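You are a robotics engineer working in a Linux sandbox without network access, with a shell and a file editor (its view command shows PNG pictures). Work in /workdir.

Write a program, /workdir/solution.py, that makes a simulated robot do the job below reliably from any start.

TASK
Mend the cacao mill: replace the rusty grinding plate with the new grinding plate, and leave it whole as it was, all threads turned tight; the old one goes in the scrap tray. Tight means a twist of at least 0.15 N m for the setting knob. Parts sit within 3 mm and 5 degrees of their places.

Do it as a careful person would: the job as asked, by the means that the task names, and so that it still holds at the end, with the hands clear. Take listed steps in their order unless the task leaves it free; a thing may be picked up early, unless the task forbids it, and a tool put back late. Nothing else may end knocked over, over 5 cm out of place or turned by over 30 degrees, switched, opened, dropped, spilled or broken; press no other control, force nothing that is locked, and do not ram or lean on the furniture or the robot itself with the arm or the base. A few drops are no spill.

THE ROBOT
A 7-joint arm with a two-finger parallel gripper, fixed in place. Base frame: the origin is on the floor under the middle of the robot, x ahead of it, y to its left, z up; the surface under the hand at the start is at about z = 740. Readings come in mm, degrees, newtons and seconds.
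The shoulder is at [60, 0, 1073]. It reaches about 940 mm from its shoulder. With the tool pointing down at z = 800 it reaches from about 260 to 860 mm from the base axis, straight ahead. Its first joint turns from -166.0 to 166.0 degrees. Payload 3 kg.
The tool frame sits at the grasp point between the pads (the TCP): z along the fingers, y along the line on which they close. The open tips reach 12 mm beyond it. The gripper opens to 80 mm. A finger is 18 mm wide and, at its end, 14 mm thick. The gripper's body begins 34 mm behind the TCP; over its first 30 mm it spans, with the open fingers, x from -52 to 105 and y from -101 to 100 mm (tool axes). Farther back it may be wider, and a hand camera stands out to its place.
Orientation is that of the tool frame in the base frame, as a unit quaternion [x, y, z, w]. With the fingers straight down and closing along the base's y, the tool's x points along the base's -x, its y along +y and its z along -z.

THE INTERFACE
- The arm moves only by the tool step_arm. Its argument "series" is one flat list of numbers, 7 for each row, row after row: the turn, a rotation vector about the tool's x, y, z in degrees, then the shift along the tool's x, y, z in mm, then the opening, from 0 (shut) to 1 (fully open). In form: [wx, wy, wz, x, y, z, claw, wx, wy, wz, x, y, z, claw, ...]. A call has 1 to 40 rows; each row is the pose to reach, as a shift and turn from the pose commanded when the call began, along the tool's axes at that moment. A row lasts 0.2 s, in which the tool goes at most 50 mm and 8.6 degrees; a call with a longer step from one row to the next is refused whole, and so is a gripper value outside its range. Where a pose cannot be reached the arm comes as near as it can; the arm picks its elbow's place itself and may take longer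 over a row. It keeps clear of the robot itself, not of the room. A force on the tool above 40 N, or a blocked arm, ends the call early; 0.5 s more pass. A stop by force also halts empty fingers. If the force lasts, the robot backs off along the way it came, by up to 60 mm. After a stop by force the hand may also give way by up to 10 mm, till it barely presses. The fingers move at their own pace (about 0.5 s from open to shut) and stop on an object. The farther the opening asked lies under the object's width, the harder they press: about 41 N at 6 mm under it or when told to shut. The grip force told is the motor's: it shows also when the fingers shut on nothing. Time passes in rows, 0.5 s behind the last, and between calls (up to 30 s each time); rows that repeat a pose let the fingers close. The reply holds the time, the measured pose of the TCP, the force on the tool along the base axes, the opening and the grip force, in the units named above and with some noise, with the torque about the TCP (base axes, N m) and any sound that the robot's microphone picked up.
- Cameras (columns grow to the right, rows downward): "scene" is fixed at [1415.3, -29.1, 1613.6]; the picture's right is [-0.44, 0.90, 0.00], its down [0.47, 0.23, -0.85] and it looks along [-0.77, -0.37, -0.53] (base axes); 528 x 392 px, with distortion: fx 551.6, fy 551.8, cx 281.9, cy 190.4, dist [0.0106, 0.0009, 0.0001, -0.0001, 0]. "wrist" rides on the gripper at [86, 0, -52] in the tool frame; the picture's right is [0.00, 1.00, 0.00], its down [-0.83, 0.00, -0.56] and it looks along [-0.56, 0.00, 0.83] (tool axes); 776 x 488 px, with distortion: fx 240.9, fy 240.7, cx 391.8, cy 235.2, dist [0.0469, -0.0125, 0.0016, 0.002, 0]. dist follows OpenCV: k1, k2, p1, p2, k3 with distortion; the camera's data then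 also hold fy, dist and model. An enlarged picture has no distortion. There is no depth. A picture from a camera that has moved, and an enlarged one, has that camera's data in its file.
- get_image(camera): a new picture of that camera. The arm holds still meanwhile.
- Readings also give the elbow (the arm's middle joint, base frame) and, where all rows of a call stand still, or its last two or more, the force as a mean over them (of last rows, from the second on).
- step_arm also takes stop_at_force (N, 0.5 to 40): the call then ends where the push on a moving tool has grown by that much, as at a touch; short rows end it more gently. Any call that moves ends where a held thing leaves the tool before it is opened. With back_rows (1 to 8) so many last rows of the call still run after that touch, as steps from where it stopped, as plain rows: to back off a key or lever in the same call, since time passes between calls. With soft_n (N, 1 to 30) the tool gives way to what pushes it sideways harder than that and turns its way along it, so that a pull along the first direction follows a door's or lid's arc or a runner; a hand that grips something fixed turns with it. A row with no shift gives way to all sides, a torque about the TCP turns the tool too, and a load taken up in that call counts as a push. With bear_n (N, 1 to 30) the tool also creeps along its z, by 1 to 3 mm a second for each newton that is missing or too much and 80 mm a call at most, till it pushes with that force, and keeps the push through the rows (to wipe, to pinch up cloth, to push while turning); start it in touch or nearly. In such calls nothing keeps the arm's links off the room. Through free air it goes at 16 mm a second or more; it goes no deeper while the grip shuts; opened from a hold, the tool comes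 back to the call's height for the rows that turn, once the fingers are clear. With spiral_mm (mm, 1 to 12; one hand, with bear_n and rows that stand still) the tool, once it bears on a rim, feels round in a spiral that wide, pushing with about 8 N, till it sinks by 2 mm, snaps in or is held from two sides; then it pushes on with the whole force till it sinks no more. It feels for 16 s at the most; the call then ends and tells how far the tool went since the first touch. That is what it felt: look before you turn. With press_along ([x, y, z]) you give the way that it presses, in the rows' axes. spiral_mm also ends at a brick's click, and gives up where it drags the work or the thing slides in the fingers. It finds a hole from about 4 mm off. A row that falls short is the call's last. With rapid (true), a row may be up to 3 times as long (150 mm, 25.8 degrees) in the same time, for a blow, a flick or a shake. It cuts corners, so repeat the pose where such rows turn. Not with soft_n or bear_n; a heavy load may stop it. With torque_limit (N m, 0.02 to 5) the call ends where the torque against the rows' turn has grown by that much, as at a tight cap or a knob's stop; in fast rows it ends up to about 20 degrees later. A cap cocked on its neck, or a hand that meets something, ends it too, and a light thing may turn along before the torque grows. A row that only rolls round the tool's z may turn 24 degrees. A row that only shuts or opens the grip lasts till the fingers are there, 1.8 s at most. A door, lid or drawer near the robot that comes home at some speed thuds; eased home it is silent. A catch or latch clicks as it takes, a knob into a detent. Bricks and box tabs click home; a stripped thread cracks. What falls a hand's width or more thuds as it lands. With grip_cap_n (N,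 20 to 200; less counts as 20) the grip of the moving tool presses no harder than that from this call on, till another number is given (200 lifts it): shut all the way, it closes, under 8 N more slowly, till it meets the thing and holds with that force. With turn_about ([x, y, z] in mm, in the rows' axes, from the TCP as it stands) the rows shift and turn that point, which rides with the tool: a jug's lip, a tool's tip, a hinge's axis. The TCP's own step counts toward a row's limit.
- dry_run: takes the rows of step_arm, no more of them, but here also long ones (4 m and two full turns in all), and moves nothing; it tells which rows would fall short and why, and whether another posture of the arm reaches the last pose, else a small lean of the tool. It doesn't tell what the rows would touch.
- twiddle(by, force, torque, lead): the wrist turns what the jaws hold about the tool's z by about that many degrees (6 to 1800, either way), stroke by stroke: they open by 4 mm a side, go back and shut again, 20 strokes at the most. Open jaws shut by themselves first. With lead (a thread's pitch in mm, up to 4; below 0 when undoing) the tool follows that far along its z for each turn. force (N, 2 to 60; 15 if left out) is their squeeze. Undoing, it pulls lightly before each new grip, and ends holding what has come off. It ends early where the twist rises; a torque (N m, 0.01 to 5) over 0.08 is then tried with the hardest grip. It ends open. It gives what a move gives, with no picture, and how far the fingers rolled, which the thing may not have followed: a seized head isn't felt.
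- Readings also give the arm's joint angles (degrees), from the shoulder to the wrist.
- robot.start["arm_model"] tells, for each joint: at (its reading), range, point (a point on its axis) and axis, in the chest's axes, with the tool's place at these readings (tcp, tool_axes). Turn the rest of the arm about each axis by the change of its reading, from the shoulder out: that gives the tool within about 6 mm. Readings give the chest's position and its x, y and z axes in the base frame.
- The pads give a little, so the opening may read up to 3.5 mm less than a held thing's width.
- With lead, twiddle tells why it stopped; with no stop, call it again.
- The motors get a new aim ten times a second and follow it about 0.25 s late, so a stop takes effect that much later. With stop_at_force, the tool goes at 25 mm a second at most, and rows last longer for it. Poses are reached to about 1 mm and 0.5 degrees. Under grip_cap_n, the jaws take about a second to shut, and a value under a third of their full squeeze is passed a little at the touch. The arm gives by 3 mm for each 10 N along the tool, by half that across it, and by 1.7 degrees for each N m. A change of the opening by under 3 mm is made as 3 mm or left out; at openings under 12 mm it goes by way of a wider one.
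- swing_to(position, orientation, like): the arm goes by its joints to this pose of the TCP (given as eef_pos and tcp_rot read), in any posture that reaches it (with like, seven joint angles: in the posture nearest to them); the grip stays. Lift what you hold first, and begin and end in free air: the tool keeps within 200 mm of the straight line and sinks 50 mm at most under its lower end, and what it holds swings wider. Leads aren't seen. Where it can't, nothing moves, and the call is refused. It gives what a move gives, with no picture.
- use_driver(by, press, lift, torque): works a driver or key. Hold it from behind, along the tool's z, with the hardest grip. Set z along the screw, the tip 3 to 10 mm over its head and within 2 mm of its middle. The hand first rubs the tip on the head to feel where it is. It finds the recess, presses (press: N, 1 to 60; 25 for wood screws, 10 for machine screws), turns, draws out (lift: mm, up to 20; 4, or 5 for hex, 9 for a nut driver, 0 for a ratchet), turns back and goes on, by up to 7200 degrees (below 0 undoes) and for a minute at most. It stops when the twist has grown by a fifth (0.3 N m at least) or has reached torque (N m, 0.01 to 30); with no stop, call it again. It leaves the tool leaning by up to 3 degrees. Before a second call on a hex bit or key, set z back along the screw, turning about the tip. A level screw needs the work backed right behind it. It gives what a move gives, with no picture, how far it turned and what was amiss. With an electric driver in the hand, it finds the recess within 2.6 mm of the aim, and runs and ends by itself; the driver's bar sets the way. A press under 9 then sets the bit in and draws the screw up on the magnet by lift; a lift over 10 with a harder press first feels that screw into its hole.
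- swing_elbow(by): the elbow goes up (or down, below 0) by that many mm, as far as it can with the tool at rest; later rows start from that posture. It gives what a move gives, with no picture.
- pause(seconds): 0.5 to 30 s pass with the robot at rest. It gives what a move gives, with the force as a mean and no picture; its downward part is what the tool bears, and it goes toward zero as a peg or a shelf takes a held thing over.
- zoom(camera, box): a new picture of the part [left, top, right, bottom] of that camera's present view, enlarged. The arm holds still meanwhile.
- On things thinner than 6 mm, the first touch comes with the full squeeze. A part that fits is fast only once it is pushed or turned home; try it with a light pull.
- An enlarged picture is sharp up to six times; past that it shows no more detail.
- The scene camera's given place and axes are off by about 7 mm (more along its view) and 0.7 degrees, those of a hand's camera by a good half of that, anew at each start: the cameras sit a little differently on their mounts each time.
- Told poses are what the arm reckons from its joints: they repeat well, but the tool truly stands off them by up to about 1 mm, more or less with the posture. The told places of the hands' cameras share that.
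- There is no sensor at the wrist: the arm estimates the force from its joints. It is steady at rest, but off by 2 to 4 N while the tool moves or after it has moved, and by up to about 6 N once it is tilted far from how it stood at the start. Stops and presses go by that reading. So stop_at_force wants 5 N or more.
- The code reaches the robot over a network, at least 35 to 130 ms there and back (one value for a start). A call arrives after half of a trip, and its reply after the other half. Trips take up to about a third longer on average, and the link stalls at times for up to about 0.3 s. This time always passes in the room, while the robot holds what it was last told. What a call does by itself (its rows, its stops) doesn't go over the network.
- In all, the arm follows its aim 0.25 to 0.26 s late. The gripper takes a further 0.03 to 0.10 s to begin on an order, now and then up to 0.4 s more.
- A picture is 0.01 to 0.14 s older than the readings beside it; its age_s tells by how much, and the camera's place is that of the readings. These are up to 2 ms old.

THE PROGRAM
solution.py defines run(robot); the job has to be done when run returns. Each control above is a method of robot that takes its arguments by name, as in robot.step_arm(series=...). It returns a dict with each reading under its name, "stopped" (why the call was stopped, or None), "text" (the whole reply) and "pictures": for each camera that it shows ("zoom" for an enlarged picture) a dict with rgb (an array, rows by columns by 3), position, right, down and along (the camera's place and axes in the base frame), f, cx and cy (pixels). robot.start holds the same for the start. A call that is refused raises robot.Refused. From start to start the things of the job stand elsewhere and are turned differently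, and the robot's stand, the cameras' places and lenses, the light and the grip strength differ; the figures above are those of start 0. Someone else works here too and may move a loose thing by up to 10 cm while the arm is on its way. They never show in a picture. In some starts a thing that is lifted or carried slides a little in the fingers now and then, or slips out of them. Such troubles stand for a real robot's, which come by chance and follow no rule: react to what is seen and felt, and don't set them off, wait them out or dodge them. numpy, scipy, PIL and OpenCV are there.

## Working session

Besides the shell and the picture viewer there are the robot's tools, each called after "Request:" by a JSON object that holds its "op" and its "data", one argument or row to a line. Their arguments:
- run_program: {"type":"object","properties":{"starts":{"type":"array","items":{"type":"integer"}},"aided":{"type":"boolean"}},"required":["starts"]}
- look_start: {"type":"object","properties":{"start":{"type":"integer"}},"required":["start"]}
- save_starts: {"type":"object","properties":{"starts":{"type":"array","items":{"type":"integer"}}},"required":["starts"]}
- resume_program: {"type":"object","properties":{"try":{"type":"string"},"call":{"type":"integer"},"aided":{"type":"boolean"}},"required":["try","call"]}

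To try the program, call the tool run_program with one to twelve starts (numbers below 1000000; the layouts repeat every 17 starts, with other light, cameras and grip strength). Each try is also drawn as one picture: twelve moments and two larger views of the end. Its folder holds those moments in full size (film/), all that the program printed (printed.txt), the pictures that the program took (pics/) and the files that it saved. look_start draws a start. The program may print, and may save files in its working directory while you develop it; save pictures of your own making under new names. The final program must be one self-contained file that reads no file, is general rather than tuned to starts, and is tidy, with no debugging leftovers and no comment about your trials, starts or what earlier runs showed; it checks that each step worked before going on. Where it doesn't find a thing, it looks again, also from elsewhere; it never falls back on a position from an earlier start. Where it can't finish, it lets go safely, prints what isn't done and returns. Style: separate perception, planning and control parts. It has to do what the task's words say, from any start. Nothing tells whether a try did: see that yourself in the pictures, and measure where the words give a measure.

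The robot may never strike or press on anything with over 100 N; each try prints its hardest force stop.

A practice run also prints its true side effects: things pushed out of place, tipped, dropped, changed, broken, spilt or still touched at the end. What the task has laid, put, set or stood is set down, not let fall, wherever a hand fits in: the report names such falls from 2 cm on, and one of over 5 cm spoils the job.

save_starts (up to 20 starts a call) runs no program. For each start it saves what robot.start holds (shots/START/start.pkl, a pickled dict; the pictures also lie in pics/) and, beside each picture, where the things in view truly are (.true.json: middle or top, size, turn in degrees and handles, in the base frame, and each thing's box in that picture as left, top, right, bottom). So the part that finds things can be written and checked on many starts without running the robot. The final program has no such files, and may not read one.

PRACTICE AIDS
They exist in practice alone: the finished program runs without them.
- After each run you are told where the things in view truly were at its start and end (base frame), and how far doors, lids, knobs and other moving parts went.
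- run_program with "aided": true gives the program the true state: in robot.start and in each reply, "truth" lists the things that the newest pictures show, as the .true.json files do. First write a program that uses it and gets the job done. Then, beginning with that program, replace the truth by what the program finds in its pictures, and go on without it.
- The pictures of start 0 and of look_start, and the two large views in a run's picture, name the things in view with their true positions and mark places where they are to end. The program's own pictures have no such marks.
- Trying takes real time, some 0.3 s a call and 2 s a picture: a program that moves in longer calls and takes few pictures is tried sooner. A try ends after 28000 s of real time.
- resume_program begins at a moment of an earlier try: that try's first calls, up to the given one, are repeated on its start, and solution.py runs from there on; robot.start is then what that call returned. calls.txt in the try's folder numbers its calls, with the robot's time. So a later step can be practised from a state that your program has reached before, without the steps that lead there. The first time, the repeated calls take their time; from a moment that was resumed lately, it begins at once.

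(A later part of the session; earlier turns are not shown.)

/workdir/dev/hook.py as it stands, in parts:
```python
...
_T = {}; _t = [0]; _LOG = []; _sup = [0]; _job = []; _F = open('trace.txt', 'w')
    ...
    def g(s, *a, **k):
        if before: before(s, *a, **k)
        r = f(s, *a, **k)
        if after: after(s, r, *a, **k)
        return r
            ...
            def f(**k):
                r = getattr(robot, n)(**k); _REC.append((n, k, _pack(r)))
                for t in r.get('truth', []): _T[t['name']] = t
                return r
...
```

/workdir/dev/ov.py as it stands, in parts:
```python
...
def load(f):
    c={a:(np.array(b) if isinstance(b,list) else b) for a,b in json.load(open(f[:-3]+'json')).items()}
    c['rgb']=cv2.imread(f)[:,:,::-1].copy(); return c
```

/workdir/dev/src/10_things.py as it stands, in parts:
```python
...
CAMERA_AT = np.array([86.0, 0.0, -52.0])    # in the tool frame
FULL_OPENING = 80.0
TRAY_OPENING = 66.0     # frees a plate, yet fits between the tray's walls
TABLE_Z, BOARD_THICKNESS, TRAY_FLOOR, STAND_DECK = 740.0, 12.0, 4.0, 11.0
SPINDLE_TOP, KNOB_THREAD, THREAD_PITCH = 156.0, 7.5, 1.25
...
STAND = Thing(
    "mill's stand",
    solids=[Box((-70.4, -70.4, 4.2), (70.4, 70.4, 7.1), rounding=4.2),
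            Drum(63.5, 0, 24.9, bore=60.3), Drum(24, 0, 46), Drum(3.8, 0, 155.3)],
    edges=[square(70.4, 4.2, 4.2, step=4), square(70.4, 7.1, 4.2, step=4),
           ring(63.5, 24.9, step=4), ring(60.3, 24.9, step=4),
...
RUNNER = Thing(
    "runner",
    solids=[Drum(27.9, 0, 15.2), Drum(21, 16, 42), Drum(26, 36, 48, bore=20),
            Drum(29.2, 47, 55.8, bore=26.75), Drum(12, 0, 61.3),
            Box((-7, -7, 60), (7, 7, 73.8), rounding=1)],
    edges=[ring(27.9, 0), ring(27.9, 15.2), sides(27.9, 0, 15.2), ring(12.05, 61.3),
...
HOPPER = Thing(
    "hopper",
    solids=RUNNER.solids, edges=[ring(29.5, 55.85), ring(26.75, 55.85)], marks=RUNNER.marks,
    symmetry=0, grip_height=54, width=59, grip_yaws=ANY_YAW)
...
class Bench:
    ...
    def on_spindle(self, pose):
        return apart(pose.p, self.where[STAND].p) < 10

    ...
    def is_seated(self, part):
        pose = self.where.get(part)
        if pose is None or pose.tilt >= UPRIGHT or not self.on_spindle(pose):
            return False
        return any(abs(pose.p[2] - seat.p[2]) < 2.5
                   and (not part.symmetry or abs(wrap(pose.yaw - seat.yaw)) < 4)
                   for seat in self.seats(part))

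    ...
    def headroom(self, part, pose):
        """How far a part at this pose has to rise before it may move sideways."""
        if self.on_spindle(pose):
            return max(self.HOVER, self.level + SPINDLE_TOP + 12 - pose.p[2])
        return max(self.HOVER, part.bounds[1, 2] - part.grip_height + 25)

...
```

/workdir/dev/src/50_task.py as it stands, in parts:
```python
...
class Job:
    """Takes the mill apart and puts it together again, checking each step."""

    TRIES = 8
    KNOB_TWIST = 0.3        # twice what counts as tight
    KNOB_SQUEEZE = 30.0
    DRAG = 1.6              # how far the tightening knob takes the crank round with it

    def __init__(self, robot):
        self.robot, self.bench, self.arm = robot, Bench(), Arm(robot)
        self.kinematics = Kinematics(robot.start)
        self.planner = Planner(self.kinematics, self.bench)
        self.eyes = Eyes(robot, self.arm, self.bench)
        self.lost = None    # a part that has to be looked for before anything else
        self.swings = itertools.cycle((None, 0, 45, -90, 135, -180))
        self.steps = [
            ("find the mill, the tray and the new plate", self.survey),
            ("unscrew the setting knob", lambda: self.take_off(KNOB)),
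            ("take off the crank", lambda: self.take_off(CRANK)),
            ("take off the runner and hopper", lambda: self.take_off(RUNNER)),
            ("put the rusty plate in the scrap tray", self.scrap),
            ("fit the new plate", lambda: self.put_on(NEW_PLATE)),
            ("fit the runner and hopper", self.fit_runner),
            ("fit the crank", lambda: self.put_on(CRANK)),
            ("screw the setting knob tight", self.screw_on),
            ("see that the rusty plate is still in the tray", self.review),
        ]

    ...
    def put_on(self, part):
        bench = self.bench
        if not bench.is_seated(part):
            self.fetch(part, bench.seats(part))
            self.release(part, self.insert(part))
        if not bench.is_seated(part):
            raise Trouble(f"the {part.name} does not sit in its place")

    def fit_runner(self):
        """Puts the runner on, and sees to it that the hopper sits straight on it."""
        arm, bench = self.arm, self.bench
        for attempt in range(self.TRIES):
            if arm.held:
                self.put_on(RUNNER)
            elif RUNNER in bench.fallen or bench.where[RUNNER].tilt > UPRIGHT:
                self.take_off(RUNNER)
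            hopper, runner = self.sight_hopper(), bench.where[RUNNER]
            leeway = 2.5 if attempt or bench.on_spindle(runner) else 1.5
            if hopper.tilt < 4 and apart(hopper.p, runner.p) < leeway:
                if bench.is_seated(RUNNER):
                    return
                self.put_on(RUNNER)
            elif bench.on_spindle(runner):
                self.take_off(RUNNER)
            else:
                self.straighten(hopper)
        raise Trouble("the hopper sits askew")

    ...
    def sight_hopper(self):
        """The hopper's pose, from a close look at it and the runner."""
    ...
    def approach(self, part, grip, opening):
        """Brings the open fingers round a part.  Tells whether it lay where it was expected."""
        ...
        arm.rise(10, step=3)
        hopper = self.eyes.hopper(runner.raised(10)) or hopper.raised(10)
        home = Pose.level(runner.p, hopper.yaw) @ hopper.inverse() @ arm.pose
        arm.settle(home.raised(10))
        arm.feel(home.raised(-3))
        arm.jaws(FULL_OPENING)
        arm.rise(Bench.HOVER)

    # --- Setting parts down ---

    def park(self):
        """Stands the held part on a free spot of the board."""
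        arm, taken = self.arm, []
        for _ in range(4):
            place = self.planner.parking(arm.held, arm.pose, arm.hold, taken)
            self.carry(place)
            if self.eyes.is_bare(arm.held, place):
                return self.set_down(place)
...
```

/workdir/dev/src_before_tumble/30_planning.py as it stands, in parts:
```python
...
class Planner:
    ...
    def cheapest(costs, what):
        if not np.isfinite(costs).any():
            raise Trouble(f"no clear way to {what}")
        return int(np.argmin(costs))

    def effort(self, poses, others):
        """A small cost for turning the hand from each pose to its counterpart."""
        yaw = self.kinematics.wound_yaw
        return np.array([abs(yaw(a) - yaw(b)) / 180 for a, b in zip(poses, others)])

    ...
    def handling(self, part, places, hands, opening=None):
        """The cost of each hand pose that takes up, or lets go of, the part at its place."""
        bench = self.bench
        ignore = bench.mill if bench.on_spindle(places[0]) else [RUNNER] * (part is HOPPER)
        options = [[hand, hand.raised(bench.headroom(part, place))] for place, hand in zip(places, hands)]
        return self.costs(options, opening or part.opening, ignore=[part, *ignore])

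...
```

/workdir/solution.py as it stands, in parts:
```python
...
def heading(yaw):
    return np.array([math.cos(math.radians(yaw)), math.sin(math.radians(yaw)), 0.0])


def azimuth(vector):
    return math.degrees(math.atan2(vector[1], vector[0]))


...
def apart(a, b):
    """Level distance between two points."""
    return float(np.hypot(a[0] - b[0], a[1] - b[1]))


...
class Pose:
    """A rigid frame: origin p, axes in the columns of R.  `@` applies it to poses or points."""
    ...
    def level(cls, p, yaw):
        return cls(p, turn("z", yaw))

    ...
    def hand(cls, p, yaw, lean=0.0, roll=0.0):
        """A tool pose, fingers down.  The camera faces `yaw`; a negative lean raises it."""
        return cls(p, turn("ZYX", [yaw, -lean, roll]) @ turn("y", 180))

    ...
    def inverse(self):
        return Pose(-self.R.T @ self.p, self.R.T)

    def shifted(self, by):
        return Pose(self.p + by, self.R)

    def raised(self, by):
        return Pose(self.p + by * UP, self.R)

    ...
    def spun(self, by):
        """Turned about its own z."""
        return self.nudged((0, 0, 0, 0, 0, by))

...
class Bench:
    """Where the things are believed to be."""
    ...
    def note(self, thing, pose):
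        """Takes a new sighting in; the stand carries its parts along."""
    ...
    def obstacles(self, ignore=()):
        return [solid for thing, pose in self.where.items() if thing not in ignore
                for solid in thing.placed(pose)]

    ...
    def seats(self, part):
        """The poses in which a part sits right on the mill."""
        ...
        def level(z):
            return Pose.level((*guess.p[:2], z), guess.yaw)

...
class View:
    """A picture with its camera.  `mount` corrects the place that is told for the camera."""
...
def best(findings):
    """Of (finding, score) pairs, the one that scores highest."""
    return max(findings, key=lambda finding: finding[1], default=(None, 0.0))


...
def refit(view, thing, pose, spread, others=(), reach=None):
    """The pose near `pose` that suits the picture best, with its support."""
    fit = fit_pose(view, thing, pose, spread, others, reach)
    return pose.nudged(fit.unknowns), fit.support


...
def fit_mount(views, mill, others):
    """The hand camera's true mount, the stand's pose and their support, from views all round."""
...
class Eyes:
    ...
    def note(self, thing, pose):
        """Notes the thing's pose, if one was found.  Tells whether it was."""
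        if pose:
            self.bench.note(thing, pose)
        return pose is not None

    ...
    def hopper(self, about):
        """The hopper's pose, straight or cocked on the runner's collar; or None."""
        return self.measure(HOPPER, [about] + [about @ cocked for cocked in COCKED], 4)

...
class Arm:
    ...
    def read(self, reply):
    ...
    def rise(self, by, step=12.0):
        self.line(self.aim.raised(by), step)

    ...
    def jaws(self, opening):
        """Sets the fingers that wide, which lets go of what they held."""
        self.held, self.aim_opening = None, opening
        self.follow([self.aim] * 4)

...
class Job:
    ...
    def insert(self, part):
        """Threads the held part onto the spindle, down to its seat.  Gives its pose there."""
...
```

```bash
cd /workdir && cat dev/src/30_planning.py
```

```text
# =================================================================================================
# Planning
# =================================================================================================

def excess(values, scale):
    """A cost that grows with the square of what lies above zero."""
    return (np.maximum(0, values) / scale) ** 2


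class Kinematics:
    """The arm's joints, from the robot's own model, and balls that cover its links."""

    HAND_LENGTH = 260.0

    def __init__(self, start):
        model = start["arm_model"]
        origin, axes = np.array(start["chest position"]), np.array(start["chest axes"])
        self.at = np.array(model["at"], float)
        self.low, self.high = np.array(model["range"], float).T
        self.points = origin + np.array(model["point"]) @ axes
        self.axes = unit(np.array(model["axis"]) @ axes)
        self.tool = Pose.of_tool(start)
        self.shoulder = self.points[0]

        elbow, wrist, flange = self.points[3], self.points[5], self.points[6]
        hinge, forearm, pitch, spin = self.axes[3:]
        balls = [(3, elbow + side * hinge, 62) for side in (-65, 0, 65)]
        balls += [(4, wrist - back * forearm, 58) for back in (200, 260, 320)]
        balls += [(4, wrist - back * forearm + side * pitch, 45)
                  for back in (0, 60, 120) for side in (-60, 0, 60)]
        balls += [(5, wrist, 55)] + [(5, flange - back * spin, 56) for back in (50, 100, 130)]
        self.ball_links, self.ball_centres, self.ball_radii = map(np.array, zip(*balls))

    def motions(self, joints):
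        """How each link has moved from the model's posture, for rows of joint angles."""
        R, p = np.tile(np.eye(3), (len(joints), 1, 1)), np.zeros((len(joints), 3))
        links = []
        for point, axis, change in zip(self.points, self.axes, np.radians(joints - self.at).T):
            step = Rotation.from_rotvec(change[:, None] * axis).as_matrix()
            p = p + np.einsum("nij,nj->ni", R, point - step @ point)
            R = R @ step
            links.append((R, p))
        return links

    def balls(self, joints):
        links = self.motions(joints)
        return np.stack([links[k][0] @ centre + links[k][1]
                         for k, centre in zip(self.ball_links, self.ball_centres)], axis=1)

    def bearing(self, point):
        return azimuth(point - self.shoulder)

    def middle_yaw(self, point):
        """The tool's yaw at a point, with the last joint in the middle of its travel."""
        return self.bearing(point) - (self.low[6] + self.high[6]) / 2

    def wound_yaw(self, pose):
        """The tool's yaw, counted within the travel of the last joint."""
        middle = self.middle_yaw(pose.p)
        return middle + wrap(pose.hand_angles[0] - middle)

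    def solve(self, poses):
        """Elbow-up joint angles for the poses, and whether each one is reached.

        The hand begins upright and leans by degrees, which keeps the wrist from flipping.
        """
        wrists = np.array([pose @ (0, 0, -self.HAND_LENGTH) for pose in poses])
        angles = np.array([pose.hand_angles for pose in poses])
        joints = np.tile([0.0, 25, 0, 100, 0, 55, 0], (len(poses), 1))
        joints[:, 0] = [self.bearing(pose.p) for pose in poses]
        joints[:, 6] = joints[:, 0] - [self.wound_yaw(pose) for pose in poses]
        relaxing = np.array([0, 0, 0.3, 0, 0.08, 0, 0])
        for share in np.clip(np.linspace(-0.2, 2.0, 26), 0, 1):
            axes = turn("ZYX", angles * [1, -share, share]) @ turn("y", 180)
            goal = wrists + self.HAND_LENGTH * axes[:, :, 2]
            error, jacobian = self.linearise(joints, goal, axes)
            across = jacobian.transpose(0, 2, 1)
            inverse = across @ np.linalg.inv(jacobian @ across + 1e-3 * np.eye(6))
            drift = -relaxing * np.radians(joints)
            error_left = error - np.einsum("nij,nj->ni", jacobian, drift)
            step = drift + np.einsum("nij,nj->ni", inverse, error_left)
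            step /= np.maximum(1, np.abs(step).max(axis=1, keepdims=True) / 0.4)
            joints = np.clip(joints + np.degrees(step), self.low, self.high)
        return joints, np.linalg.norm(error, axis=1) < 0.012

    def linearise(self, joints, goal, axes):
        """The tool's error, with 300 mm counting as a radian, and how the joints change it."""
        links = self.motions(joints)
        R, p = links[-1]
        tcp = R @ self.tool.p + p
        twist = Rotation.from_matrix(axes @ (R @ self.tool.R).transpose(0, 2, 1)).as_rotvec()
        jacobian = np.zeros((len(joints), 6, 7))
        for k, (R, p) in enumerate(links):
            axis = R @ self.axes[k]
            jacobian[:, :3, k] = np.cross(axis, tcp - (R @ self.points[k] + p)) / 300
            jacobian[:, 3:, k] = axis
        return np.hstack([(goal - tcp) / 300, twist]), jacobian

    def strain(self, joints):
        """A cost for postures near a joint's end, a stretched elbow or a straight wrist."""
        room = np.minimum(joints - self.low, self.high - joints).min(axis=1)
        elbow, wrist = joints[:, 3], np.hypot(joints[:, 5], 0.25 * joints[:, 4])
        cost = excess(35 - room, 15) + excess(65 - elbow, 20) + excess(28 - wrist, 10)
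        cost += (joints[:, 2] / 50) ** 2 + (joints[:, 4] / 120) ** 2
        return np.where((room < 8) | (elbow < 31), np.inf, cost)


# Balls (x, y, z, radius in the tool frame) that cover the gripper's body and its camera.
BODY_BALLS = np.array(
    [(0, y, z, r) for y in range(-84, 85, 21) for z, r in ((-54, 21), (-78, 25), (-102, 30))]
    + [(-43, y, z, 12) for y in (-14, 0, 14) for z in (-54, -74)]
    + [(92, 0, -66, 21), (58, 0, -83, 12)], float)


def hand_balls(opening=FULL_OPENING):
    fingers = [(0, side * (opening / 2 + out), z, radius)
               for side in (-1, 1) for out, z, radius in ((5, 2, 12), (14, -20, 14))]
    return np.vstack([BODY_BALLS, fingers])


def body_bottom(hand):
    """The height of the lowest point of the gripper's body and camera."""
    return ((hand @ BODY_BALLS[:, :3])[:, 2] - BODY_BALLS[:, 3]).min()


def clearance(centres, radii, obstacles):
    """The least gap between balls (rows of them, one row for a pose) and the obstacles."""
    gap = np.full(centres.shape[:-1], 1e3)
    for obstacle in obstacles:
        gap = np.minimum(gap, obstacle.distance(centres) - radii)
    return gap.min(axis=-1)


def hand_gaps(poses, balls, obstacles):
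    return clearance(np.array([pose @ balls[:, :3] for pose in poses]), balls[:, 3], obstacles)


def cheapest(options, costs, purpose):
    if not np.isfinite(costs).any():
        raise NoWay(f"no clear way to {purpose}")
    return options[int(np.argmin(costs))]


class Planner:
    """Chooses grips, viewpoints, parking places and routes that are in reach and clear."""

    HAND_GAP, ARM_GAP, ROUTE_GAP = 3.0, 20.0, 22.0
    LEANS = (-45, 30)       # how far the hand may lean when it sets a part down
    AWKWARD = 12.0          # the cost from which a plate is better laid down and taken afresh

    def __init__(self, kinematics, bench):
        self.kinematics, self.bench = kinematics, bench

    # --- Costs ---

    def arm_gaps(self, joints):
        obstacles = [*self.bench.obstacles(), self.bench.table]
        return clearance(self.kinematics.balls(joints), self.kinematics.ball_radii, obstacles)

    def costs(self, options, opening=FULL_OPENING, ignore=(), least_gap=HAND_GAP):
        """The cost of each option, a list of tool poses that all have to be taken."""
        poses = [pose for option in options for pose in option]
        joints, reached = self.kinematics.solve(poses)
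        hand = hand_gaps(poses, hand_balls(opening), self.bench.obstacles(ignore))
        arm = self.arm_gaps(joints)
        cost = self.kinematics.strain(joints) + 20 / np.clip(hand, 1, 40) + excess(45 - arm, 12)
        cost[~reached | (hand < least_gap) | (arm < self.ARM_GAP)] = np.inf
        ends = np.cumsum([len(option) for option in options])
        return np.array([part.max() for part in np.split(cost, ends[:-1])])

    def elbow_sags(self, joints, pose):
        """Whether the arm has come near something that it would clear better with its elbow up."""
        gap, planned = self.arm_gaps(np.vstack([joints, self.kinematics.solve([pose])[0]]))
        return gap < min(90, planned - 8)

    def effort(self, poses, others):
        """A small cost for turning the hand between each pose and its counterpart, or one pose."""
        yaw = self.kinematics.wound_yaw
        others = itertools.repeat(others) if isinstance(others, Pose) else others
        return np.array([abs(yaw(a) - yaw(b)) / 180 for a, b in zip(poses, others)])

    def handling(self, part, places, hands, opening=None, least_gap=HAND_GAP):
        """The cost of each hand pose that takes up, or lets go of, the part at its place."""
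        bench = self.bench
        ignore = [RUNNER if part is HOPPER else part]
        if bench.on_spindle(places[0]):
            ignore += bench.mill
        options = [[hand, hand.raised(bench.headroom(part, place))]
                   for place, hand in zip(places, hands)]
        return self.costs(options, opening or part.opening, ignore, least_gap)

    # --- Where to look from ---

    def viewpoints(self, point, distance, count, now, used=(), leans=(-40, -20, 0, 15),
                   facing=None, loaded=False):
        """Tool poses that show a point clear of the fingers and their load, from unused sides."""
        if loaded:
            sights = [(-14, 30), (-14, -30)]
        else:
            sights = [(-18, 0), (-4, 0)] if distance < 400 else [(-18, 0)]
        poses = []
        for yaw, lean, sight in itertools.product(ANY_YAW, leans, sights):
            R = Pose.hand((0, 0, 0), yaw, lean).R
            poses.append(Pose(point - R @ (CAMERA_AT + distance * turn("yx", sight) @ UP), R))
        costs = self.costs([[pose] for pose in poses]) + 0.3 * self.effort(poses, now)
        gaps = hand_gaps(poses, hand_balls(), self.bench.obstacles())
        costs[gaps < (100 if loaded else 30)] = np.inf
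        if facing is not None:
            costs += [abs(wrap(pose.hand_angles[0] - facing)) / 30 for pose in poses]
        chosen = []
        for _ in range(count):
            repeats = [sum(3 * math.exp(-(pose.angle_to(other) / 70) ** 2)
                           for other in (*used, *chosen)) for pose in poses]
            chosen.append(cheapest(poses, costs + repeats, "look"))
        return sorted(chosen, key=self.kinematics.wound_yaw)

    # --- How to take hold ---

    def grip(self, part, now, seats=()):
        """The best grip on an upright part, which also suits one of the seats; or None."""
        at = self.bench.where[part]
        if at.tilt > UPRIGHT or part in self.bench.fallen:
            return None
        hands = []
        for yaw, lean in itertools.product(part.grip_yaws, part.leans):
            rise = 0.1 * abs(lean) if part is RUNNER else 0     # keeps the tips off its shoulder
            hands.append(Pose.hand(at @ (0, 0, part.grip_height + rise), at.yaw + yaw, lean))
        costs = self.handling(part, [at] * len(hands), hands) + 0.3 * self.effort(hands, now)
        costs += [abs(hand.hand_angles[1] - part.leans[0]) / 15 for hand in hands]
        if part is CRANK:
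            costs[1] += 1       # rather with its arm on the camera's side
        later = []
        for seat in seats:
            fitting = [seat @ at.inverse() @ hand for hand in hands]
            later.append(self.handling(part, [seat] * len(hands), fitting)
                         + self.effort(hands, fitting))
        if later:
            costs += np.min(later, axis=0)
        limit = self.AWKWARD if part is NEW_PLATE and not self.bench.on_spindle(at) else np.inf
        return hands[int(costs.argmin())] if costs.min() < limit else None

    def any_grip(self, part, at):
        """A grip that serves to lay a fallen, tilted or awkwardly placed part down afresh."""
        height = part.grip_height - 2 if part in PLATES else part.grip_height
        places = [((0, 0, height), part.grip_yaws, 0)]
        places += [(handle, ANY_YAW, 2) for handle in part.handles]
        floor, hands, costs = part.bottom(at), [], []

        @functools.cache
        def leaning(lean):
            """The cost of a lean; the rusty plate has to reach the tray with it."""
            hold, cost = Pose.hand((0, 0, height), 0, lean).inverse(), math.hypot(1, lean / 10)
            return cost + (min(self.tray_places(hold)[1].min(), 30) if part is OLD_PLATE else 0)

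        for (point, yaws, cost), lean in itertools.product(places, range(-180, 180, 5)):
            for hand in (at @ Pose.hand(point, yaw, lean) for yaw in yaws):
                yaw, slant, roll = hand.hand_angles
                if abs(slant) >= 62 or abs(roll) >= 15:
                    continue
                for short in (0, 6):
                    grip = Pose.hand(hand @ (0, 0, -short), yaw, slant)
                    tips = grip @ [(-9, 0, 12), (9, 0, 12)]
                    grip = grip.raised(max(0, floor + 1.5 - tips[:, 2].min()))
                    if body_bottom(grip) > floor + 5:
                        hands.append(grip)
                        costs.append(cost + short + leaning(lean) + abs(roll) / 3)
        if hands:
            costs += self.handling(part, [at] * len(hands), hands, part.opening - 10, least_gap=0)
        return cheapest(hands, costs, f"take the {part.name}")

    def righting(self, at):
        """The grip on the toppled hopper, and the angle by which to swing it up."""
        lying = Pose(at.p, turn("ZY", (azimuth(at.R[:, 2]), at.tilt)))
        options = [(lying @ Pose.hand((0, 0, 48), yaw, lean * way), at.tilt - left)
                   for yaw, way in ((0, 1), (180, -1)) for lean in range(30, 101, 10)
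                   for left in (0, 10, 20, 30)]
        paths = [self.swing(at, grip, angle, 4) for grip, angle in options]
        costs = self.costs([[path[0].raised(Bench.HOVER), *path] for path in paths],
                           ignore=(RUNNER,))
        costs += [excess(at.tilt - angle, 12) for _, angle in options]
        costs[[min(map(body_bottom, path)) < TOPPLED.bottom(at) + 8 for path in paths]] = np.inf
        return cheapest(options, costs, "stand the runner up")

    @staticmethod
    def swing(at, grip, angle, count):
        """Hand poses that swing the toppled hopper up, about the rim of the runner's foot."""
        toward = azimuth(at.R[:, 2])
        foot = at.p + turn("ZY", (toward, at.tilt)) @ (28, 0, -3)
        return [Pose(foot + 10 * share * UP, tipped(toward, -angle * share)) @ grip.shifted(-foot)
                for share in np.linspace(0, 1, count)]

    # --- Where to set down ---

    def attitude(self, part, hold):
        """The most upright pose that the hand can give the held part on a level top at z = 0."""
        lean = math.degrees(math.atan2(-hold.R[0, 2], -hold.R[2, 2]))
        pose = Pose(R=hold.R.T @ turn("y", lean - np.clip(lean, *self.LEANS)) @ hold.R)
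        return pose.raised(-part.bottom(pose))

    def parking(self, part, now, hold, taken=()):
        """A free place on the board for the held part, out of the way of the work."""
        at, attitude = now @ hold, self.attitude(part, hold)
        yaw = now.hand_angles[0] - (attitude @ hold.inverse()).hand_angles[0]
        lying = attitude.tilt > 25      # it may then fall on its side again, and need another grip
        widest = 180 if lying else 90 if part in (CRANK, *PLATES) or at.tilt > UPRIGHT else 0
        centres = grid(self.bench.where[STAND].p, 440, 40 if lying else 20)
        options = []
        for spin in range(-widest, widest + 1, 45):
            costs = self.crowding(part, centres, yaw + spin, taken)
            costs += np.linalg.norm((centres - at.p)[:, :2], axis=1) / 150 + abs(spin) / 180
            options += [(cost, Pose.level(centre, yaw + spin) @ attitude)
                        for cost, centre in zip(costs, centres) if np.isfinite(cost)]
        if not options:
            raise Trouble(f"no free place for the {part.name}")
        costs, places = zip(*sorted(options, key=lambda option: option[0])[:400])
        hands = [place @ hold.inverse() for place in places]
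        costs = costs + self.handling(part, places, hands)
        if lying:
            lean = max(self.LEANS) if hands[0].hand_angles[1] < 0 else min(self.LEANS)
            again = [Pose.hand(hand.p, hand.hand_angles[0], lean) for hand in hands]
            costs += np.minimum(self.handling(part, places, again), 30)
        return cheapest(places, costs, f"set the {part.name} down")

    def crowding(self, part, centres, yaw, taken):
        """The cost of standing the part at each of the centres, by what is round it."""
        bench, footprint = self.bench, np.array(part.footprint)
        feet, radii = centres[:, None] + (footprint * (1, 1, 0)) @ turn("z", -yaw), footprint[:, 2]
        kept_free = [Drum(55, 0, 20, pose=pose) for pose in (*taken, bench.where[TRAY])]
        gap = clearance(feet + 5 * UP, radii, bench.obstacles() + kept_free)
        edge = (bench.margins(feet).min(axis=-1) - radii).min(axis=1)
        reach = np.linalg.norm((centres - self.kinematics.shoulder)[:, :2], axis=1)
        costs = excess(70 - gap, 25) + excess(50 - edge, 20) + excess(reach - 765, 14)

        # The leaning hand that carries a plate needs room.
        room = 200 if part is RUNNER else 150
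        for thing in (TRAY, NEW_PLATE) if part in (KNOB, CRANK) else (TRAY, NEW_PLATE, STAND):
            if thing in bench.where:
                costs += excess(room - np.linalg.norm(centres - bench.where[thing].p, axis=1), 40)
        return np.where((edge > 15) & (gap > 20) & (reach > 330) & (reach < 830), costs, np.inf)

    def tray_places(self, hold):
        """Places for the rusty plate in the tray, with their costs for this hold on it."""
        tray = self.bench.where[TRAY]
        places = [Pose.level(tray @ (x, y, TRAY_FLOOR), yaw) for yaw in range(0, 360, 10)
                  for x in (-16, 0, 16) for y in (-16, 0, 16)]
        hands = [place @ hold.inverse() for place in places]
        costs = self.handling(OLD_PLATE, places, hands, TRAY_OPENING)
        return places, costs + [apart(place.p, tray.p) / 20 for place in places]

    def tray_place(self, now, hold):
        """The best place in the tray for the held rusty plate; or None."""
        places, costs = self.tray_places(hold)
        costs += self.effort([place @ hold.inverse() for place in places], now)
        return places[int(costs.argmin())] if costs.min() < self.AWKWARD else None

    def seat(self, part, now, hold):
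        """The seat that the held part can best be brought to; or None."""
        seats = self.bench.seats(part)
        hands = [seat @ hold.inverse() for seat in seats]
        costs = self.handling(part, seats, hands) + self.effort(hands, now)
        return seats[int(costs.argmin())] if np.isfinite(costs).any() else None

    # --- How to get there.  A waypoint is (x, y, z, yaw, lean, roll). ---

    def route(self, start, start_yaw, goal, balls):
        """Tool poses along the shortest clear way, one for a row."""
        first = np.r_[start.p, start_yaw, start.hand_angles[1:]]
        last = np.r_[goal.p, self.kinematics.wound_yaw(goal), goal.hand_angles[1:]]
        obstacles = [*self.bench.obstacles(), self.bench.table]
        end_gaps = np.minimum(hand_gaps([start, goal], balls, obstacles) - 2, 10)
        least_bend = min(50, self.kinematics.solve([start, goal])[0][:, 3].min() - 3)

        @functools.cache
        def is_clear(a, b):
            steps = np.linspace(a, b, 2 + int(self.rows(np.subtract(b, a)) * 2))
            poses = [Pose.hand(step[:3], *step[3:]) for step in steps]
            wanted = self.ROUTE_GAP
            for end, gap in zip((first, last), end_gaps):
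                away = np.hypot(*(steps - end)[:, :2].T) + np.abs(steps - end)[:, 3:].sum(axis=1)
                wanted = np.minimum(wanted, gap + 0.15 * away)
            if (hand_gaps(poses, balls, obstacles) < wanted).any():
                return False
            joints, reached = self.kinematics.solve(poses[::-2])
            smooth = np.abs(np.diff(joints, axis=0)).max(initial=0) < 30
            return (smooth and reached.all() and joints[:, 3].min() > least_bend
                    and self.arm_gaps(joints).min() > self.ARM_GAP)

        for way in self.ways(first, last):
            legs = [(a, b) for a, b in zip(way, way[1:]) if (a != b).any()]
            if all(is_clear(tuple(a), tuple(b)) for a, b in legs):
                return [pose for a, b in legs for pose in self.leg(a, b)]
        raise NoWay("no clear route")

    def ways(self, first, last):
        """Lists of waypoints that go up, across (perhaps round a corner) and down; short first."""
        up, middle = np.r_[UP, 0, 0, 0], (first + last) / 2
        outward = np.r_[heading(self.kinematics.bearing(middle[:3])), 0, 0, 0]
        corners = [[]] + [[middle * [1, 1, 1, 1, lean, 1] + rise * up + out * outward]
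                          for rise in (0, 60, 120, 200, 300) for out in (0, -70, -150, 70)
                          for lean in (1, 0)]
        lifts = (0, 20, 45, 80, 120, 170, 230)
        ways = [np.array([first, first + rise * up, *corner, last + fall * up, last])
                for corner in corners for rise in lifts for fall in lifts]
        ways.sort(key=lambda way: sum(map(self.rows, np.diff(way, axis=0))) + 4 * len(way))
        return ways

    @staticmethod
    def rows(change):
        """How many rows the change between two waypoints takes at travelling speed."""
        return max(np.linalg.norm(change[:3]) / 28, np.abs(change[3:]).sum() / 7.5)

    def leg(self, first, last):
        """Poses from one waypoint to the next, easing in and out."""
        middles = np.arange(math.ceil(self.rows(last - first)) + 2) + 0.5
        steps = np.minimum(np.minimum(middles, middles[::-1]), 2)
        shares = np.cumsum(steps) / steps.sum()
        return [Pose.hand(at[:3], *at[3:]) for at in first + shares[:, None] * (last - first)]
```

```bash
cd /workdir && cat > dev/hopoff2.py <<'EOF'
"""hopper against runner in every picture that shows both"""
import sys, glob, json, numpy as np
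from PIL import Image
sys.path.insert(0,'/workdir'); sys.dont_write_bytecode=True
import solution as S
def pic(f):
    p=json.load(open(f[:-4]+'.json')); p['rgb']=np.array(Image.open(f).convert('RGB')); return p
d='/workdir/runs/065_start615'
fs=sorted(glob.glob(d+'/pics/*_zoom.png'))
stand=S.Pose.level((793,133,752),-135)
b=S.Bench(); b.where[S.STAND]=stand
for part in (S.OLD_PLATE,S.RUNNER,S.CRANK,S.KNOB): b.note(part,b.seats(part)[0])
mount,stand,sup=S.fit_mount([S.View(pic(f)) for f in fs[1:5]],stand,b.obstacles(ignore=(S.STAND,)))
told=S.Pose(S.CAMERA_AT,np.array([[0,1,0],[-.83,0,-.56],[-.56,0,.83]]).T)
for n in (164,173,180,183,190,263,264,267,271,275,278,286,288):
    v=S.View(pic(f'{d}/pics/{n}_zoom.png'),mount)
    tool=S.View(pic(f'{d}/pics/{n}_zoom.png')).camera@told.inverse()
    if n in (164,173,286,288): g=stand.raised(62)
    elif n in (190,263,264,267,271): g=park
    else: g=S.Pose.level(tool.p-76*S.UP,-135)
    if n==183: park=S.Pose.level((*g.p[:2],stand.p[2]),-135)
    sp=(6,6,1 if n not in(180,183,275,278) else 4,0,0,7)
    r,s=S.best(S.refit(v,S.RUNNER,g.spun(a),sp,[],reach=9) for a in (range(-45,45,10) if n in(183,190,263,264,267,271,275) else (0,)))
    h,s2=S.refit(v,S.HOPPER,r,(4,4,0.5,0,0,0),[],reach=6)
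    print(n,'runner',r.p.round(1),'yaw %.0f sup %.2f'%(r.yaw,s),'hopper-runner',(h.p-r.p)[:2].round(2),'=%.2f sup %.2f'%(S.apart(h.p,r.p),s2),'tool',tool.p.round(1))
print(stand.p)
EOF
python3 dev/hopoff2.py; cat dev/hook.py; cat dev/build.sh; cat dev/inject.py | head -60; ls runs/06[23]_start5*/ | head -20
```

```text
164 runner [793.4 131.6 815.1] yaw -135 sup 0.72 hopper-runner [-0.41 -0.41] =0.58 sup 0.90 tool [792.7 131.3 996.2]
173 runner [794.  131.3 815.4] yaw -135 sup 0.74 hopper-runner [-0.2  -0.23] =0.30 sup 0.73 tool [793.6 132.1 890. ]
180 runner [794.1 131.2 920.3] yaw -133 sup 0.72 hopper-runner [-0.26 -0.54] =0.59 sup 0.61 tool [794.1 131.7 995.6]
183 runner [693.9 231.9 797.5] yaw -132 sup 0.73 hopper-runner [-0.23 -0.52] =0.57 sup 0.61 tool [693.9 232.4 872.7]
190 runner [694.6 231.8 753.4] yaw -134 sup 0.73 hopper-runner [-0.24 -0.42] =0.49 sup 0.88 tool [694.3 232.6 873.7]
263 runner [694.1 232.  753.1] yaw -135 sup 0.74 hopper-runner [-0.83 -0.43] =0.94 sup 0.84 tool [692.9 230.9 850. ]
264 runner [694.1 232.1 753.2] yaw -135 sup 0.74 hopper-runner [-0.84 -0.44] =0.95 sup 0.84 tool [692.9 231.  850. ]
267 runner [694.5 231.4 753.3] yaw -134 sup 0.68 hopper-runner [-0.94 -0.4 ] =1.02 sup 0.85 tool [694.9 231.  872.5]
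271 runner [694.  231.1 753.3] yaw -133 sup 0.68 hopper-runner [-0.97 -0.42] =1.06 sup 0.74 tool [694.4 230.4 828.5]
275 runner [693.6 230.3 798.4] yaw -134 sup 0.73 hopper-runner [ 0.5  -1.85] =1.92 sup 0.58 tool [694.3 229.8 873.4]
278 runner [793.4 131.  920.2] yaw -132 sup 0.71 hopper-runner [ 0.63 -2.08] =2.17 sup 0.59 tool [794.  130.5 995.2]
286 runner [794.2 131.1 815.1] yaw -134 sup 0.72 hopper-runner [ 0.56 -1.86] =1.95 sup 0.93 tool [794.5 130.3 996.3]
288 runner [794.2 131.2 815.2] yaw -133 sup 0.72 hopper-runner [ 0.58 -1.85] =1.94 sup 0.93 tool [794.5 130.4 996.2]
[793.27606328 131.94345465 752.81988676]


# ---- development hook: logs only ----
import pickle, time, traceback, sys
np.set_printoptions(suppress=True, precision=1, linewidth=200)
TN = {KNOB: 'setting knob', CRANK: 'mill crank', RUNNER: 'mill runner', OLD_PLATE: 'rusty grinding plate', NEW_PLATE: 'grinding plate', TRAY: 'scrap tray', STAND: 'cacao mill stand'}
TN[HOPPER] = 'copper hopper'
TC = {HOPPER: (0, 0, 36), KNOB: (0, 0, 12), CRANK: (39.5, 0, 23), RUNNER: (0, 0, 37.5), OLD_PLATE: (0, 0, 8), NEW_PLATE: (0, 0, 8), TRAY: (0, 0, 10), STAND: (0, 0, 78)}
_T = {}; _t = [0]; _LOG = []; _sup = [0]; _job = []; _F = open('trace.txt', 'w')
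def _p(*a): print('%6.1f' % _t[0], *a, file=_F, flush=True)
def _err(th, P):
    t = _T.get(TN.get(th))
    if P is None: return 'NONE' + (' true %s yaw %s tilt %s' % (t['centre'], t['yaw'], t['tilt']) if t else '')
    if not t: return '%s yaw %.0f tilt %.0f' % (P.p, P.yaw, P.tilt)
    return 'err %s yaw %.1f tilt %.0f/%.0f' % (P @ TC[th] - t['centre'], wrap(P.yaw - t['yaw'], th.symmetry or 1e-9), P.tilt, t['tilt'])
def _wrap(cls, name, after=None, before=None):
    f = getattr(cls, name)
    def g(s, *a, **k):
        if before: before(s, *a, **k)
        r = f(s, *a, **k)
        if after: after(s, r, *a, **k)
        return r
    setattr(cls, name, g)
def _read(s, rep):
    _t[0] = rep['t']
    for t in rep.get('truth', []): _T[t['name']] = t
    extra = [l for l in rep.get('text', '').split('\n') if any(w in l for w in ('sound', 'heard', 'leant', 'blocked', 'thud', 'crack'))]
    if (rep['stopped'] and 'as much as was asked' not in rep['stopped'] and 'it sank' not in rep['stopped'] and 'come off' not in rep['stopped'] and 'torque asked' not in rep['stopped']) or extra: _p('   !!', rep['stopped'], extra, rep['eef_pos'], rep['ft_force'], rep['joint angles'])
_wrap(Arm, 'read', before=_read)
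def _view(s, r, picture, **k):
    pic = dict(picture); pic['rgb'] = cv2.imencode('.png', pic['rgb'][:, :, ::-1])[1]
    _LOG.append(dict(tag='t%.0f' % _t[0], pic=pic, truth=dict(_T), p=s.arm.pose.p, R=s.arm.pose.R, opening=s.arm.opening, mount=(s.mount.p, s.mount.R), cast=s.cast,
                     where={t.name: (P.p, P.R) for t, P in s.bench.where.items()}, held=s.arm.held and (s.arm.held.name, s.arm.hold.p, s.arm.hold.R), board=s.bench.board, level=s.bench.level))
_wrap(Eyes, 'view', _view)
_wrap(Fit, '__init__', lambda s, r, *a, **k: _sup.append(s.support))
def _s(): m = max(_sup); _sup[:] = [0]; return 'sup %.2f #%d' % (m, len(_LOG) - 1)
_wrap(Eyes, 'measure', lambda s, r, th, *a, **k: _p('  measure', th.name, _err(th, r), _s()), lambda *a, **k: _s())
_wrap(Eyes, 'measure_fallen', lambda s, r, th, *a, **k: _p('  fallen', k, th.name, _err(th, r), _s()), lambda *a, **k: _s())
_wrap(Eyes, 'held_part', lambda s, r: _p('  held', s.arm.held.name, _err(s.arm.held, r and s.arm.pose @ r), r and ('slid', r @ (0, 0, 15) - s.arm.hold @ (0, 0, 15), round(r.angle_to(s.arm.hold), 1)), _s()), lambda *a, **k: _s())
_wrap(Eyes, 'is_bare', lambda s, r, *a: r or _p('  NOT BARE', _s()))
_wrap(Arm, 'twiddle', lambda s, r, **k: _p('  twiddle', k['by'], r, s.pose.p, s.force, s.joints.round()))
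_wrap(Arm, 'spiral', lambda s, r, *a: _p('  spiral', s.pose.p, s.stopped))
_wrap(Arm, 'shut', lambda s, r: _p('  shut', s.opening, s.force))
_wrap(Arm, 'feel', lambda s, r, g, *a: _p('  feel', r, s.pose.p - g.p, s.force))
_wrap(Job, 'travel', lambda s, r, g: _p('  at', s.arm.pose.p, s.arm.pose.hand_angles.round(), 'q', s.arm.joints.round(), 'gap %d' % s.planner.arm_gaps(s.arm.joints[None])[0]))
_wrap(Job, 'calibrate', lambda s, r: _p('calibrated', s.eyes.mount.p, Rotation.from_matrix(s.eyes.mount.R).as_rotvec(degrees=True), _err(STAND, s.bench.where[STAND]), s.bench.level, _sup[-1]))
_wrap(Job, 'note_mill', lambda s, r, v, m: _p('mill', m.p, round(m.yaw), 'crank', round(s.bench.crank_turn), 'leaflet', LEAFLET in s.bench.where and (s.bench.where[LEAFLET].p, round(s.bench.where[LEAFLET].yaw)), np.array(v.cast) * 100))
for _n in ('find', 'fetch', 'insert', 'park', 'back_off'): _wrap(Job, _n, before=lambda s, *a, _n=_n, **k: _p(_n.upper(), getattr(a[0], 'name', '') if a else ''))
_wrap(Trouble, '__init__', lambda s, r, *a: _p('TROUBLE', a))
INJECT = {}
_BY = {t.name: t for t in (*TN, LEAFLET)}
_follow = Arm.follow
def _dropping(s, poses, **o):
    """lets the held part fall on the way, as a test of the recovery"""
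    drops = INJECT.get('drops', []); caller = sys._getframe(1).f_code.co_name; poses = list(poses)
    if drops and s.held and s.held.name == drops[0][0] and caller == 'travel':
        name, skip, radius = drops[0]; axis = _job[0].bench.where[STAND].p
        d = [apart((P @ s.hold).p, axis) for P in poses]
        hit = [k for k in range(len(d)) if (d[k] >= radius if d[0] < d[-1] else d[k] <= radius)]
        if skip: drops[0] = (name, skip - 1, radius)
        elif hit:
            drops.pop(0); part, hold = s.held, s.hold; k = hit[0]
            if k: _follow(s, poses[:k])
            goal = poses[k]
            if k and abs(d[k] - d[k - 1]) > 1: goal = poses[k - 1].toward(poses[k], (radius - d[k - 1]) / (d[k] - d[k - 1]))
            _follow(s, [goal] * 2); s.held = None; s.aim_opening = part.opening; _follow(s, [goal] * 5)
            _p('DROPPED', name, (s.pose @ hold).p - axis); s.aim_opening = 0; _follow(s, [s.aim] * 3)
            raise Slipped(part, s.pose @ hold)
    return _follow(s, poses, **o)
Arm.follow = _dropping
_init = Job.__init__
def _restore(s, robot):
    now = robot.start; e = INJECT.get('entry')
    if e: robot.start = dict(INJECT['start']); robot.start['pictures'] = {'wrist': dict(INJECT['start']['pictures']['wrist'], rgb=np.zeros((488, 776, 3), np.uint8))}
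    _init(s, robot); _job.append(s)
    if e:
        if 'eef_pos' not in now: now = robot.pause(seconds=0.5)
        s.arm.read(now); s.arm.aim = s.arm.pose; s.arm.aim_opening = 0 if e['held'] else s.arm.opening
        b = s.bench; b.where = {_BY[n]: Pose(*P) for n, P in e['where'].items()}; b.board, b.level, b.crank_turn = e['board'], e['level'], INJECT['crank_turn']
        s.eyes.mount, s.eyes.cast = Pose(*e['mount']), e['cast']
        if e['held']: s.arm.held, s.arm.hold = _BY[e['held'][0]], Pose(*e['held'][1:])
        s.lost = _BY.get(INJECT.get('lost')); s.steps = [s.steps[k] for k in INJECT['steps']]
Job.__init__ = _restore
_run = run; _REC = []
def _pack(r): return {**r, 'pictures': {c: dict(p, rgb=cv2.imencode('.png', p['rgb'])[1]) for c, p in (r.get('pictures') or {}).items()}}
def run(robot):
    class R:
        Refused = robot.Refused; start = robot.start
        def __getattr__(s, n):
            def f(**k):
                r = getattr(robot, n)(**k); _REC.append((n, k, _pack(r)))
                for t in r.get('truth', []): _T[t['name']] = t
                return r
            return f
    try: _run(R())
    except Exception: traceback.print_exc(file=sys.stdout)
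    _p('END', time.process_time()); pickle.dump(_LOG, open('log.pkl', 'wb')); pickle.dump((_pack(robot.start), _REC), open('rec.pkl', 'wb'))
def _collect(s):
    """drops the held part at a random spot beside the spindle and takes pictures of it"""
    import os
    r = np.random.default_rng(int.from_bytes(os.urandom(4), 'little')); arm = s.arm; part = arm.held
    rad = r.uniform(*INJECT['collect']); arm.line(arm.aim.shifted(rad * heading(r.uniform(0, 360))), 20); arm.jaws(part.opening); s.robot.pause(seconds=2)
    arm.line(arm.aim.raised(60), 20); s.eyes.wide(); s.eyes.scene(); used = []
    for k in range(3):
        c = np.array(_T[TN[part]]['centre'], float); c[2] = min(c[2], 790)
        used += s.planner.viewpoints(np.r_[c[:2], 752], 260, 1, arm.pose, used); s.travel(used[-1]); s.eyes.wide()
        c = np.array(_T[TN[part]]['centre'], float); s.eyes.close(part, Pose(np.r_[c[:2], 752]), 25, True)
    print('radius', round(rad), [(n, (np.array(_T[n]['centre']) - s.bench.where[STAND].p).round(), _T[n]['tilt']) for n in [TN[part]] + [TN[HOPPER]] * (part is RUNNER)])
_mend = Job.mend
Job.mend = lambda s: _collect(s) if 'collect' in INJECT else _mend(s)
_wrap(Arm, 'raise_elbow', lambda s, r: _p('  ELBOW up', s.pose.p, s.joints.round(), s.stopped, 'gap %d' % _job[0].planner.arm_gaps(s.joints[None])[0]), lambda s: _p('  ELBOW from', s.pose.p, s.joints.round(), 'gap %d' % _job[0].planner.arm_gaps(s.joints[None])[0]))
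cd /workdir; cat dev/src/*.py > solution.py; [ "$1" = dev ] && cat dev/hook.py >> solution.py; python -c "import solution" ; rm -f trace.txt; wc -l solution.py
"""dev build with a logged state and test drops:  inject.py "dict(run=..., entry=..., steps=(a,b), lost=..., drops=[(name, skip, radius)])" """
import sys,os,pickle,glob,base64,numpy as np
os.system('sh /workdir/dev/build.sh dev'); c=eval(sys.argv[1])
if 'run' in c:
    d=glob.glob(f"/workdir/runs/{c['run']}*")[0]; L=pickle.load(open(d+'/log.pkl','rb')); e=L[c['entry']]
    st=pickle.load(open(f"/workdir/shots/{d.split('start')[-1]}/start.pkl",'rb')); w=dict(st['pictures']['wrist']); w.pop('rgb'); st['pictures']={'wrist':w}; st.pop('truth',0)
    f=next(x for x in L if x['board'] is not None and x['held'] is None and 'new plate' in x['where'])['where']
    yaw=lambda R:np.degrees(np.arctan2(R[1,0],R[0,0]))
    c.update(entry={k:v for k,v in e.items() if k not in('pic','truth')},start=st,crank_turn=yaw(f['crank'][1])-yaw(f["mill's stand"][1])+0.7)
open('/workdir/solution.py','a').write("import base64\nINJECT.update(pickle.loads(base64.b64decode(%r)))\n"%base64.b64encode(pickle.dumps(c)))
runs/063_start510/:
calls.txt
film.png
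printed.txt
solution.py
trace.txt

runs/063_start511/:
calls.txt
film.png
log.pkl
printed.txt
rec.pkl
solution.py
trace.txt

runs/063_start513/:
calls.txt
film.png
log.pkl
```

```bash
cd /workdir && cat > /tmp/hop.py <<'EOF'
import glob,pickle,sys,os,numpy as np
for d in sorted(glob.glob('/workdir/runs/0[56]*')):
    if not os.path.exists(d+'/log.pkl'): continue
    try: L=pickle.load(open(d+'/log.pkl','rb'))
    except Exception as e: continue
    seq=[]
    for e in L[8:]:
        T=e['truth']
        if 'copper hopper' not in T or 'mill runner' not in T: continue
        r,h=np.array(T['mill runner']['centre']),np.array(T['copper hopper']['centre'])
        s=tuple((h-r)[:2].round().astype(int).tolist())
        if not seq or seq[-1][0]!=s: seq.append((s,e['tag']+({'runner':'R','crank':'C','setting knob':'K'}.get(e['held'][0],'') if e['held'] else '')))
    if seq: print(d[-12:],' '.join('%d,%d(%s)'%(*x[0],x[1]) for x in seq[-8:]))
EOF
python3 /tmp/hop.py | tail -30; df -h /workdir | tail -1
```

```text
051_start115 0,0(t334K)
052_start213 0,0(t32) -1,0(t355C) 0,0(t396R) -1,-1(t401R) 0,0(t409) 1,0(t521) 1,1(t562)
052_start218 0,0(t30) 0,-1(t353C) 0,0(t388R) 0,-1(t392R) 1,0(t401) 0,0(t537R) 0,-1(t564) 0,0(t605)
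052_start400 0,0(t33) 1,-1(t522) 2,0(t535) 1,0(t557R)
052_start403 0,0(t28) -1,0(t620)
053_start115 0,0(t420) 0,1(t447) -1,0(t597R) 0,0(t602R)
054_start414 0,0(t44)
054_start415 0,0(t388R) 0,-1(t392R) 0,0(t392R) 1,0(t541R) 0,-1(t546R) 0,0(t574) 0,1(t634) 0,0(t682)
057_start115 0,0(t350) 0,-1(t472) 0,0(t561)
058_start115 0,0(t401C) 0,1(t586)
059_start115 -1,-1(t442)
060_start115 -1,-1(t488)
061_start426 0,0(t42) 1,0(t379R) 0,0(t387) 0,1(t533R) 0,0(t552)
061_start428 0,0(t30) -1,0(t374R) 0,0(t383) 0,1(t489R) 1,1(t565) 1,0(t671)
062_start435 -1,0(t336R) 0,0(t340R) -1,0(t454) 1,1(t466) 2,2(t492R) 2,1(t523) 1,1(t567) 2,1(t611)
062_start437 0,0(t26) -1,0(t368R) 0,0(t372R) -1,0(t381) 0,0(t730) -1,0(t820)
062_start439 0,-1(t249) -1,-1(t300K) 0,0(t332C) 0,-1(t371R) 0,0(t514R) 1,-1(t518R) 0,-1(t518R) 0,0(t540)
062_start440 0,0(t32) 1,0(t472) 1,-1(t484) 0,0(t505R) 1,0(t576) 0,0(t741)
062_start460 0,0(t43) -1,0(t395R) 0,0(t404)
062_start465 0,0(t43) -1,0(t358R) 0,0(t358R) 0,1(t473R) 0,0(t477R) 0,-1(t573) 0,0(t754)
063_start511 0,0(t43)
063_start513 0,0(t31) 1,0(t108) 0,0(t341C) -1,1(t379R) 0,1(t392) -1,1(t498R) 0,1(t502R) -1,1(t502R)
063_start516 0,0(t42) 0,1(t357R) 0,0(t362R)
063_start521 0,0(t31) -1,0(t330C) 0,0(t367R) 0,-1(t380) 0,0(t481R) 0,-1(t610) 0,0(t640) 0,-1(t799)
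063_start525 0,0(t30) 1,0(t176) 0,0(t211) 1,0(t484R) 0,0(t488R) 1,0(t557)
/dev/vda        252G  4.0G   78G   5% /
```

```bash
cd /workdir && cp solution.py dev/solution_065.py && python3 - <<'EOF'
def sub(f,a,b):
    s=open(f).read(); assert s.count(a)==1,(f,a); open(f,'w').write(s.replace(a,b))
T='dev/src/50_task.py'; P='dev/src/30_planning.py'
sub(T,'''    DRAG = 1.6              # how far the tightening knob takes the crank round with it
''','''    DRAG = 1.6              # how far the tightening knob takes the crank round with it
    CENTRAL = 1.2           # how far the hopper may be off the runner, which has play of its own
''')
sub(T,'''        self.swings = itertools.cycle(''','''        self.pinches = 3    # the tries that are left for centring the hopper
        self.swings = itertools.cycle(''')
sub(T,'''        """Puts the runner on, and sees to it that the hopper sits straight on it."""''',
'''        """Puts the runner on, and sees to it that the hopper sits straight and central on it."""''')
sub(T,'''            leeway = 2.5 if attempt or bench.on_spindle(runner) else 1.5
            if hopper.tilt < 4 and apart(hopper.p, runner.p) < leeway:
                if bench.is_seated(RUNNER):
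                    return
                self.put_on(RUNNER)
''','''            off = apart(hopper.p, runner.p)
            if hopper.tilt < 4 and off < (2.5 if attempt or bench.on_spindle(runner) else 1.5):
                if not bench.is_seated(RUNNER):
                    self.put_on(RUNNER)
                elif off > self.CENTRAL and self.pinches:
                    self.centre(hopper)
                else:
                    return
''')
sub(T,'''    # --- Setting parts down ---
''','''    def centre(self, hopper):
        """Slides the hopper to the middle of the seated runner, between the finger tips."""
        arm, bench = self.arm, self.bench
        self.pinches -= 1
        if self.approach(RUNNER, self.planner.pinch(hopper, arm.pose), FULL_OPENING):
            for slack in (7, 3.5, 0):
                arm.jaws(HOPPER.width + slack)
            arm.jaws(FULL_OPENING)
            arm.rise(bench.headroom(RUNNER, bench.where[RUNNER]))

    # --- Setting parts down ---
''')
sub(P,'''    def righting(self, at):
''','''    def pinch(self, hopper, now):
        """A grip on the seated hopper's rim that shuts along the way in which it is off centre."""
        runner = self.bench.where[RUNNER]
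        rim = np.r_[runner.p[:2], self.bench.level + SPINDLE_TOP + 3 - FINGER_LENGTH]
        turns = list(itertools.product((-90, 90), range(-30, 31, 15)))
        hands = [Pose.hand(rim, azimuth(hopper.p - runner.p) + side + skew) for side, skew in turns]
        costs = self.handling(HOPPER, [runner] * len(hands), hands) + 0.3 * self.effort(hands, now)
        return cheapest(hands, costs + [abs(skew) / 10 for _, skew in turns], "centre the hopper")

    def righting(self, at):
''')
sub('dev/src/10_things.py','''FULL_OPENING = 80.0
''','''FINGER_LENGTH = 34.0    # from the gripper's body to the grasp point
FULL_OPENING = 80.0
''')
EOF
cat > dev/hook_pinch.py <<'EOF'

# ---- development test: pushes the seated hopper off centre, several times, and lets the program centre it ----
_fit = Job.fit_runner
def _shove(s, way):
    arm, b = s.arm, s.bench; r = b.where[RUNNER]
    g = s.planner.pinch(r.shifted(heading(way)), arm.pose).shifted(2.3 * heading(way))
    if s.approach(RUNNER, g, FULL_OPENING):
        for k in (7, 3.5, 0): arm.jaws(HOPPER.width + k)
        arm.jaws(FULL_OPENING); arm.rise(b.headroom(RUNNER, r))
def _tell(s, what):
    h = s.sight_hopper(); r = s.bench.where[RUNNER]; st = s.bench.where[STAND]
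    tr = [np.array(_T[n]['centre']) for n in ('copper hopper', 'mill runner')] if _T else None
    print(what, 'hopper-runner %.2f' % apart(h.p, r.p), 'hopper-stand %.2f' % apart(h.p, st.p), 'tilt %.0f' % h.tilt, 'pinches left', s.pinches, tr and (tr[0], tr[1], _T['copper hopper']['tilt']))
def _test(s):
    _fit(s); _tell(s, 'fitted ')
    for way in (0, 100, 220, 315):
        _shove(s, way); s.pinches = 3; _tell(s, 'shoved %d' % way); _fit(s); _tell(s, '  centred')
Job.fit_runner = _test
EOF
sh dev/build.sh dev; cat dev/hook_pinch.py >> solution.py; awk 'length>100' dev/src/*.py; python3 -c "import ast;ast.parse(open('solution.py').read())"
```

```text
2324 solution.py
```

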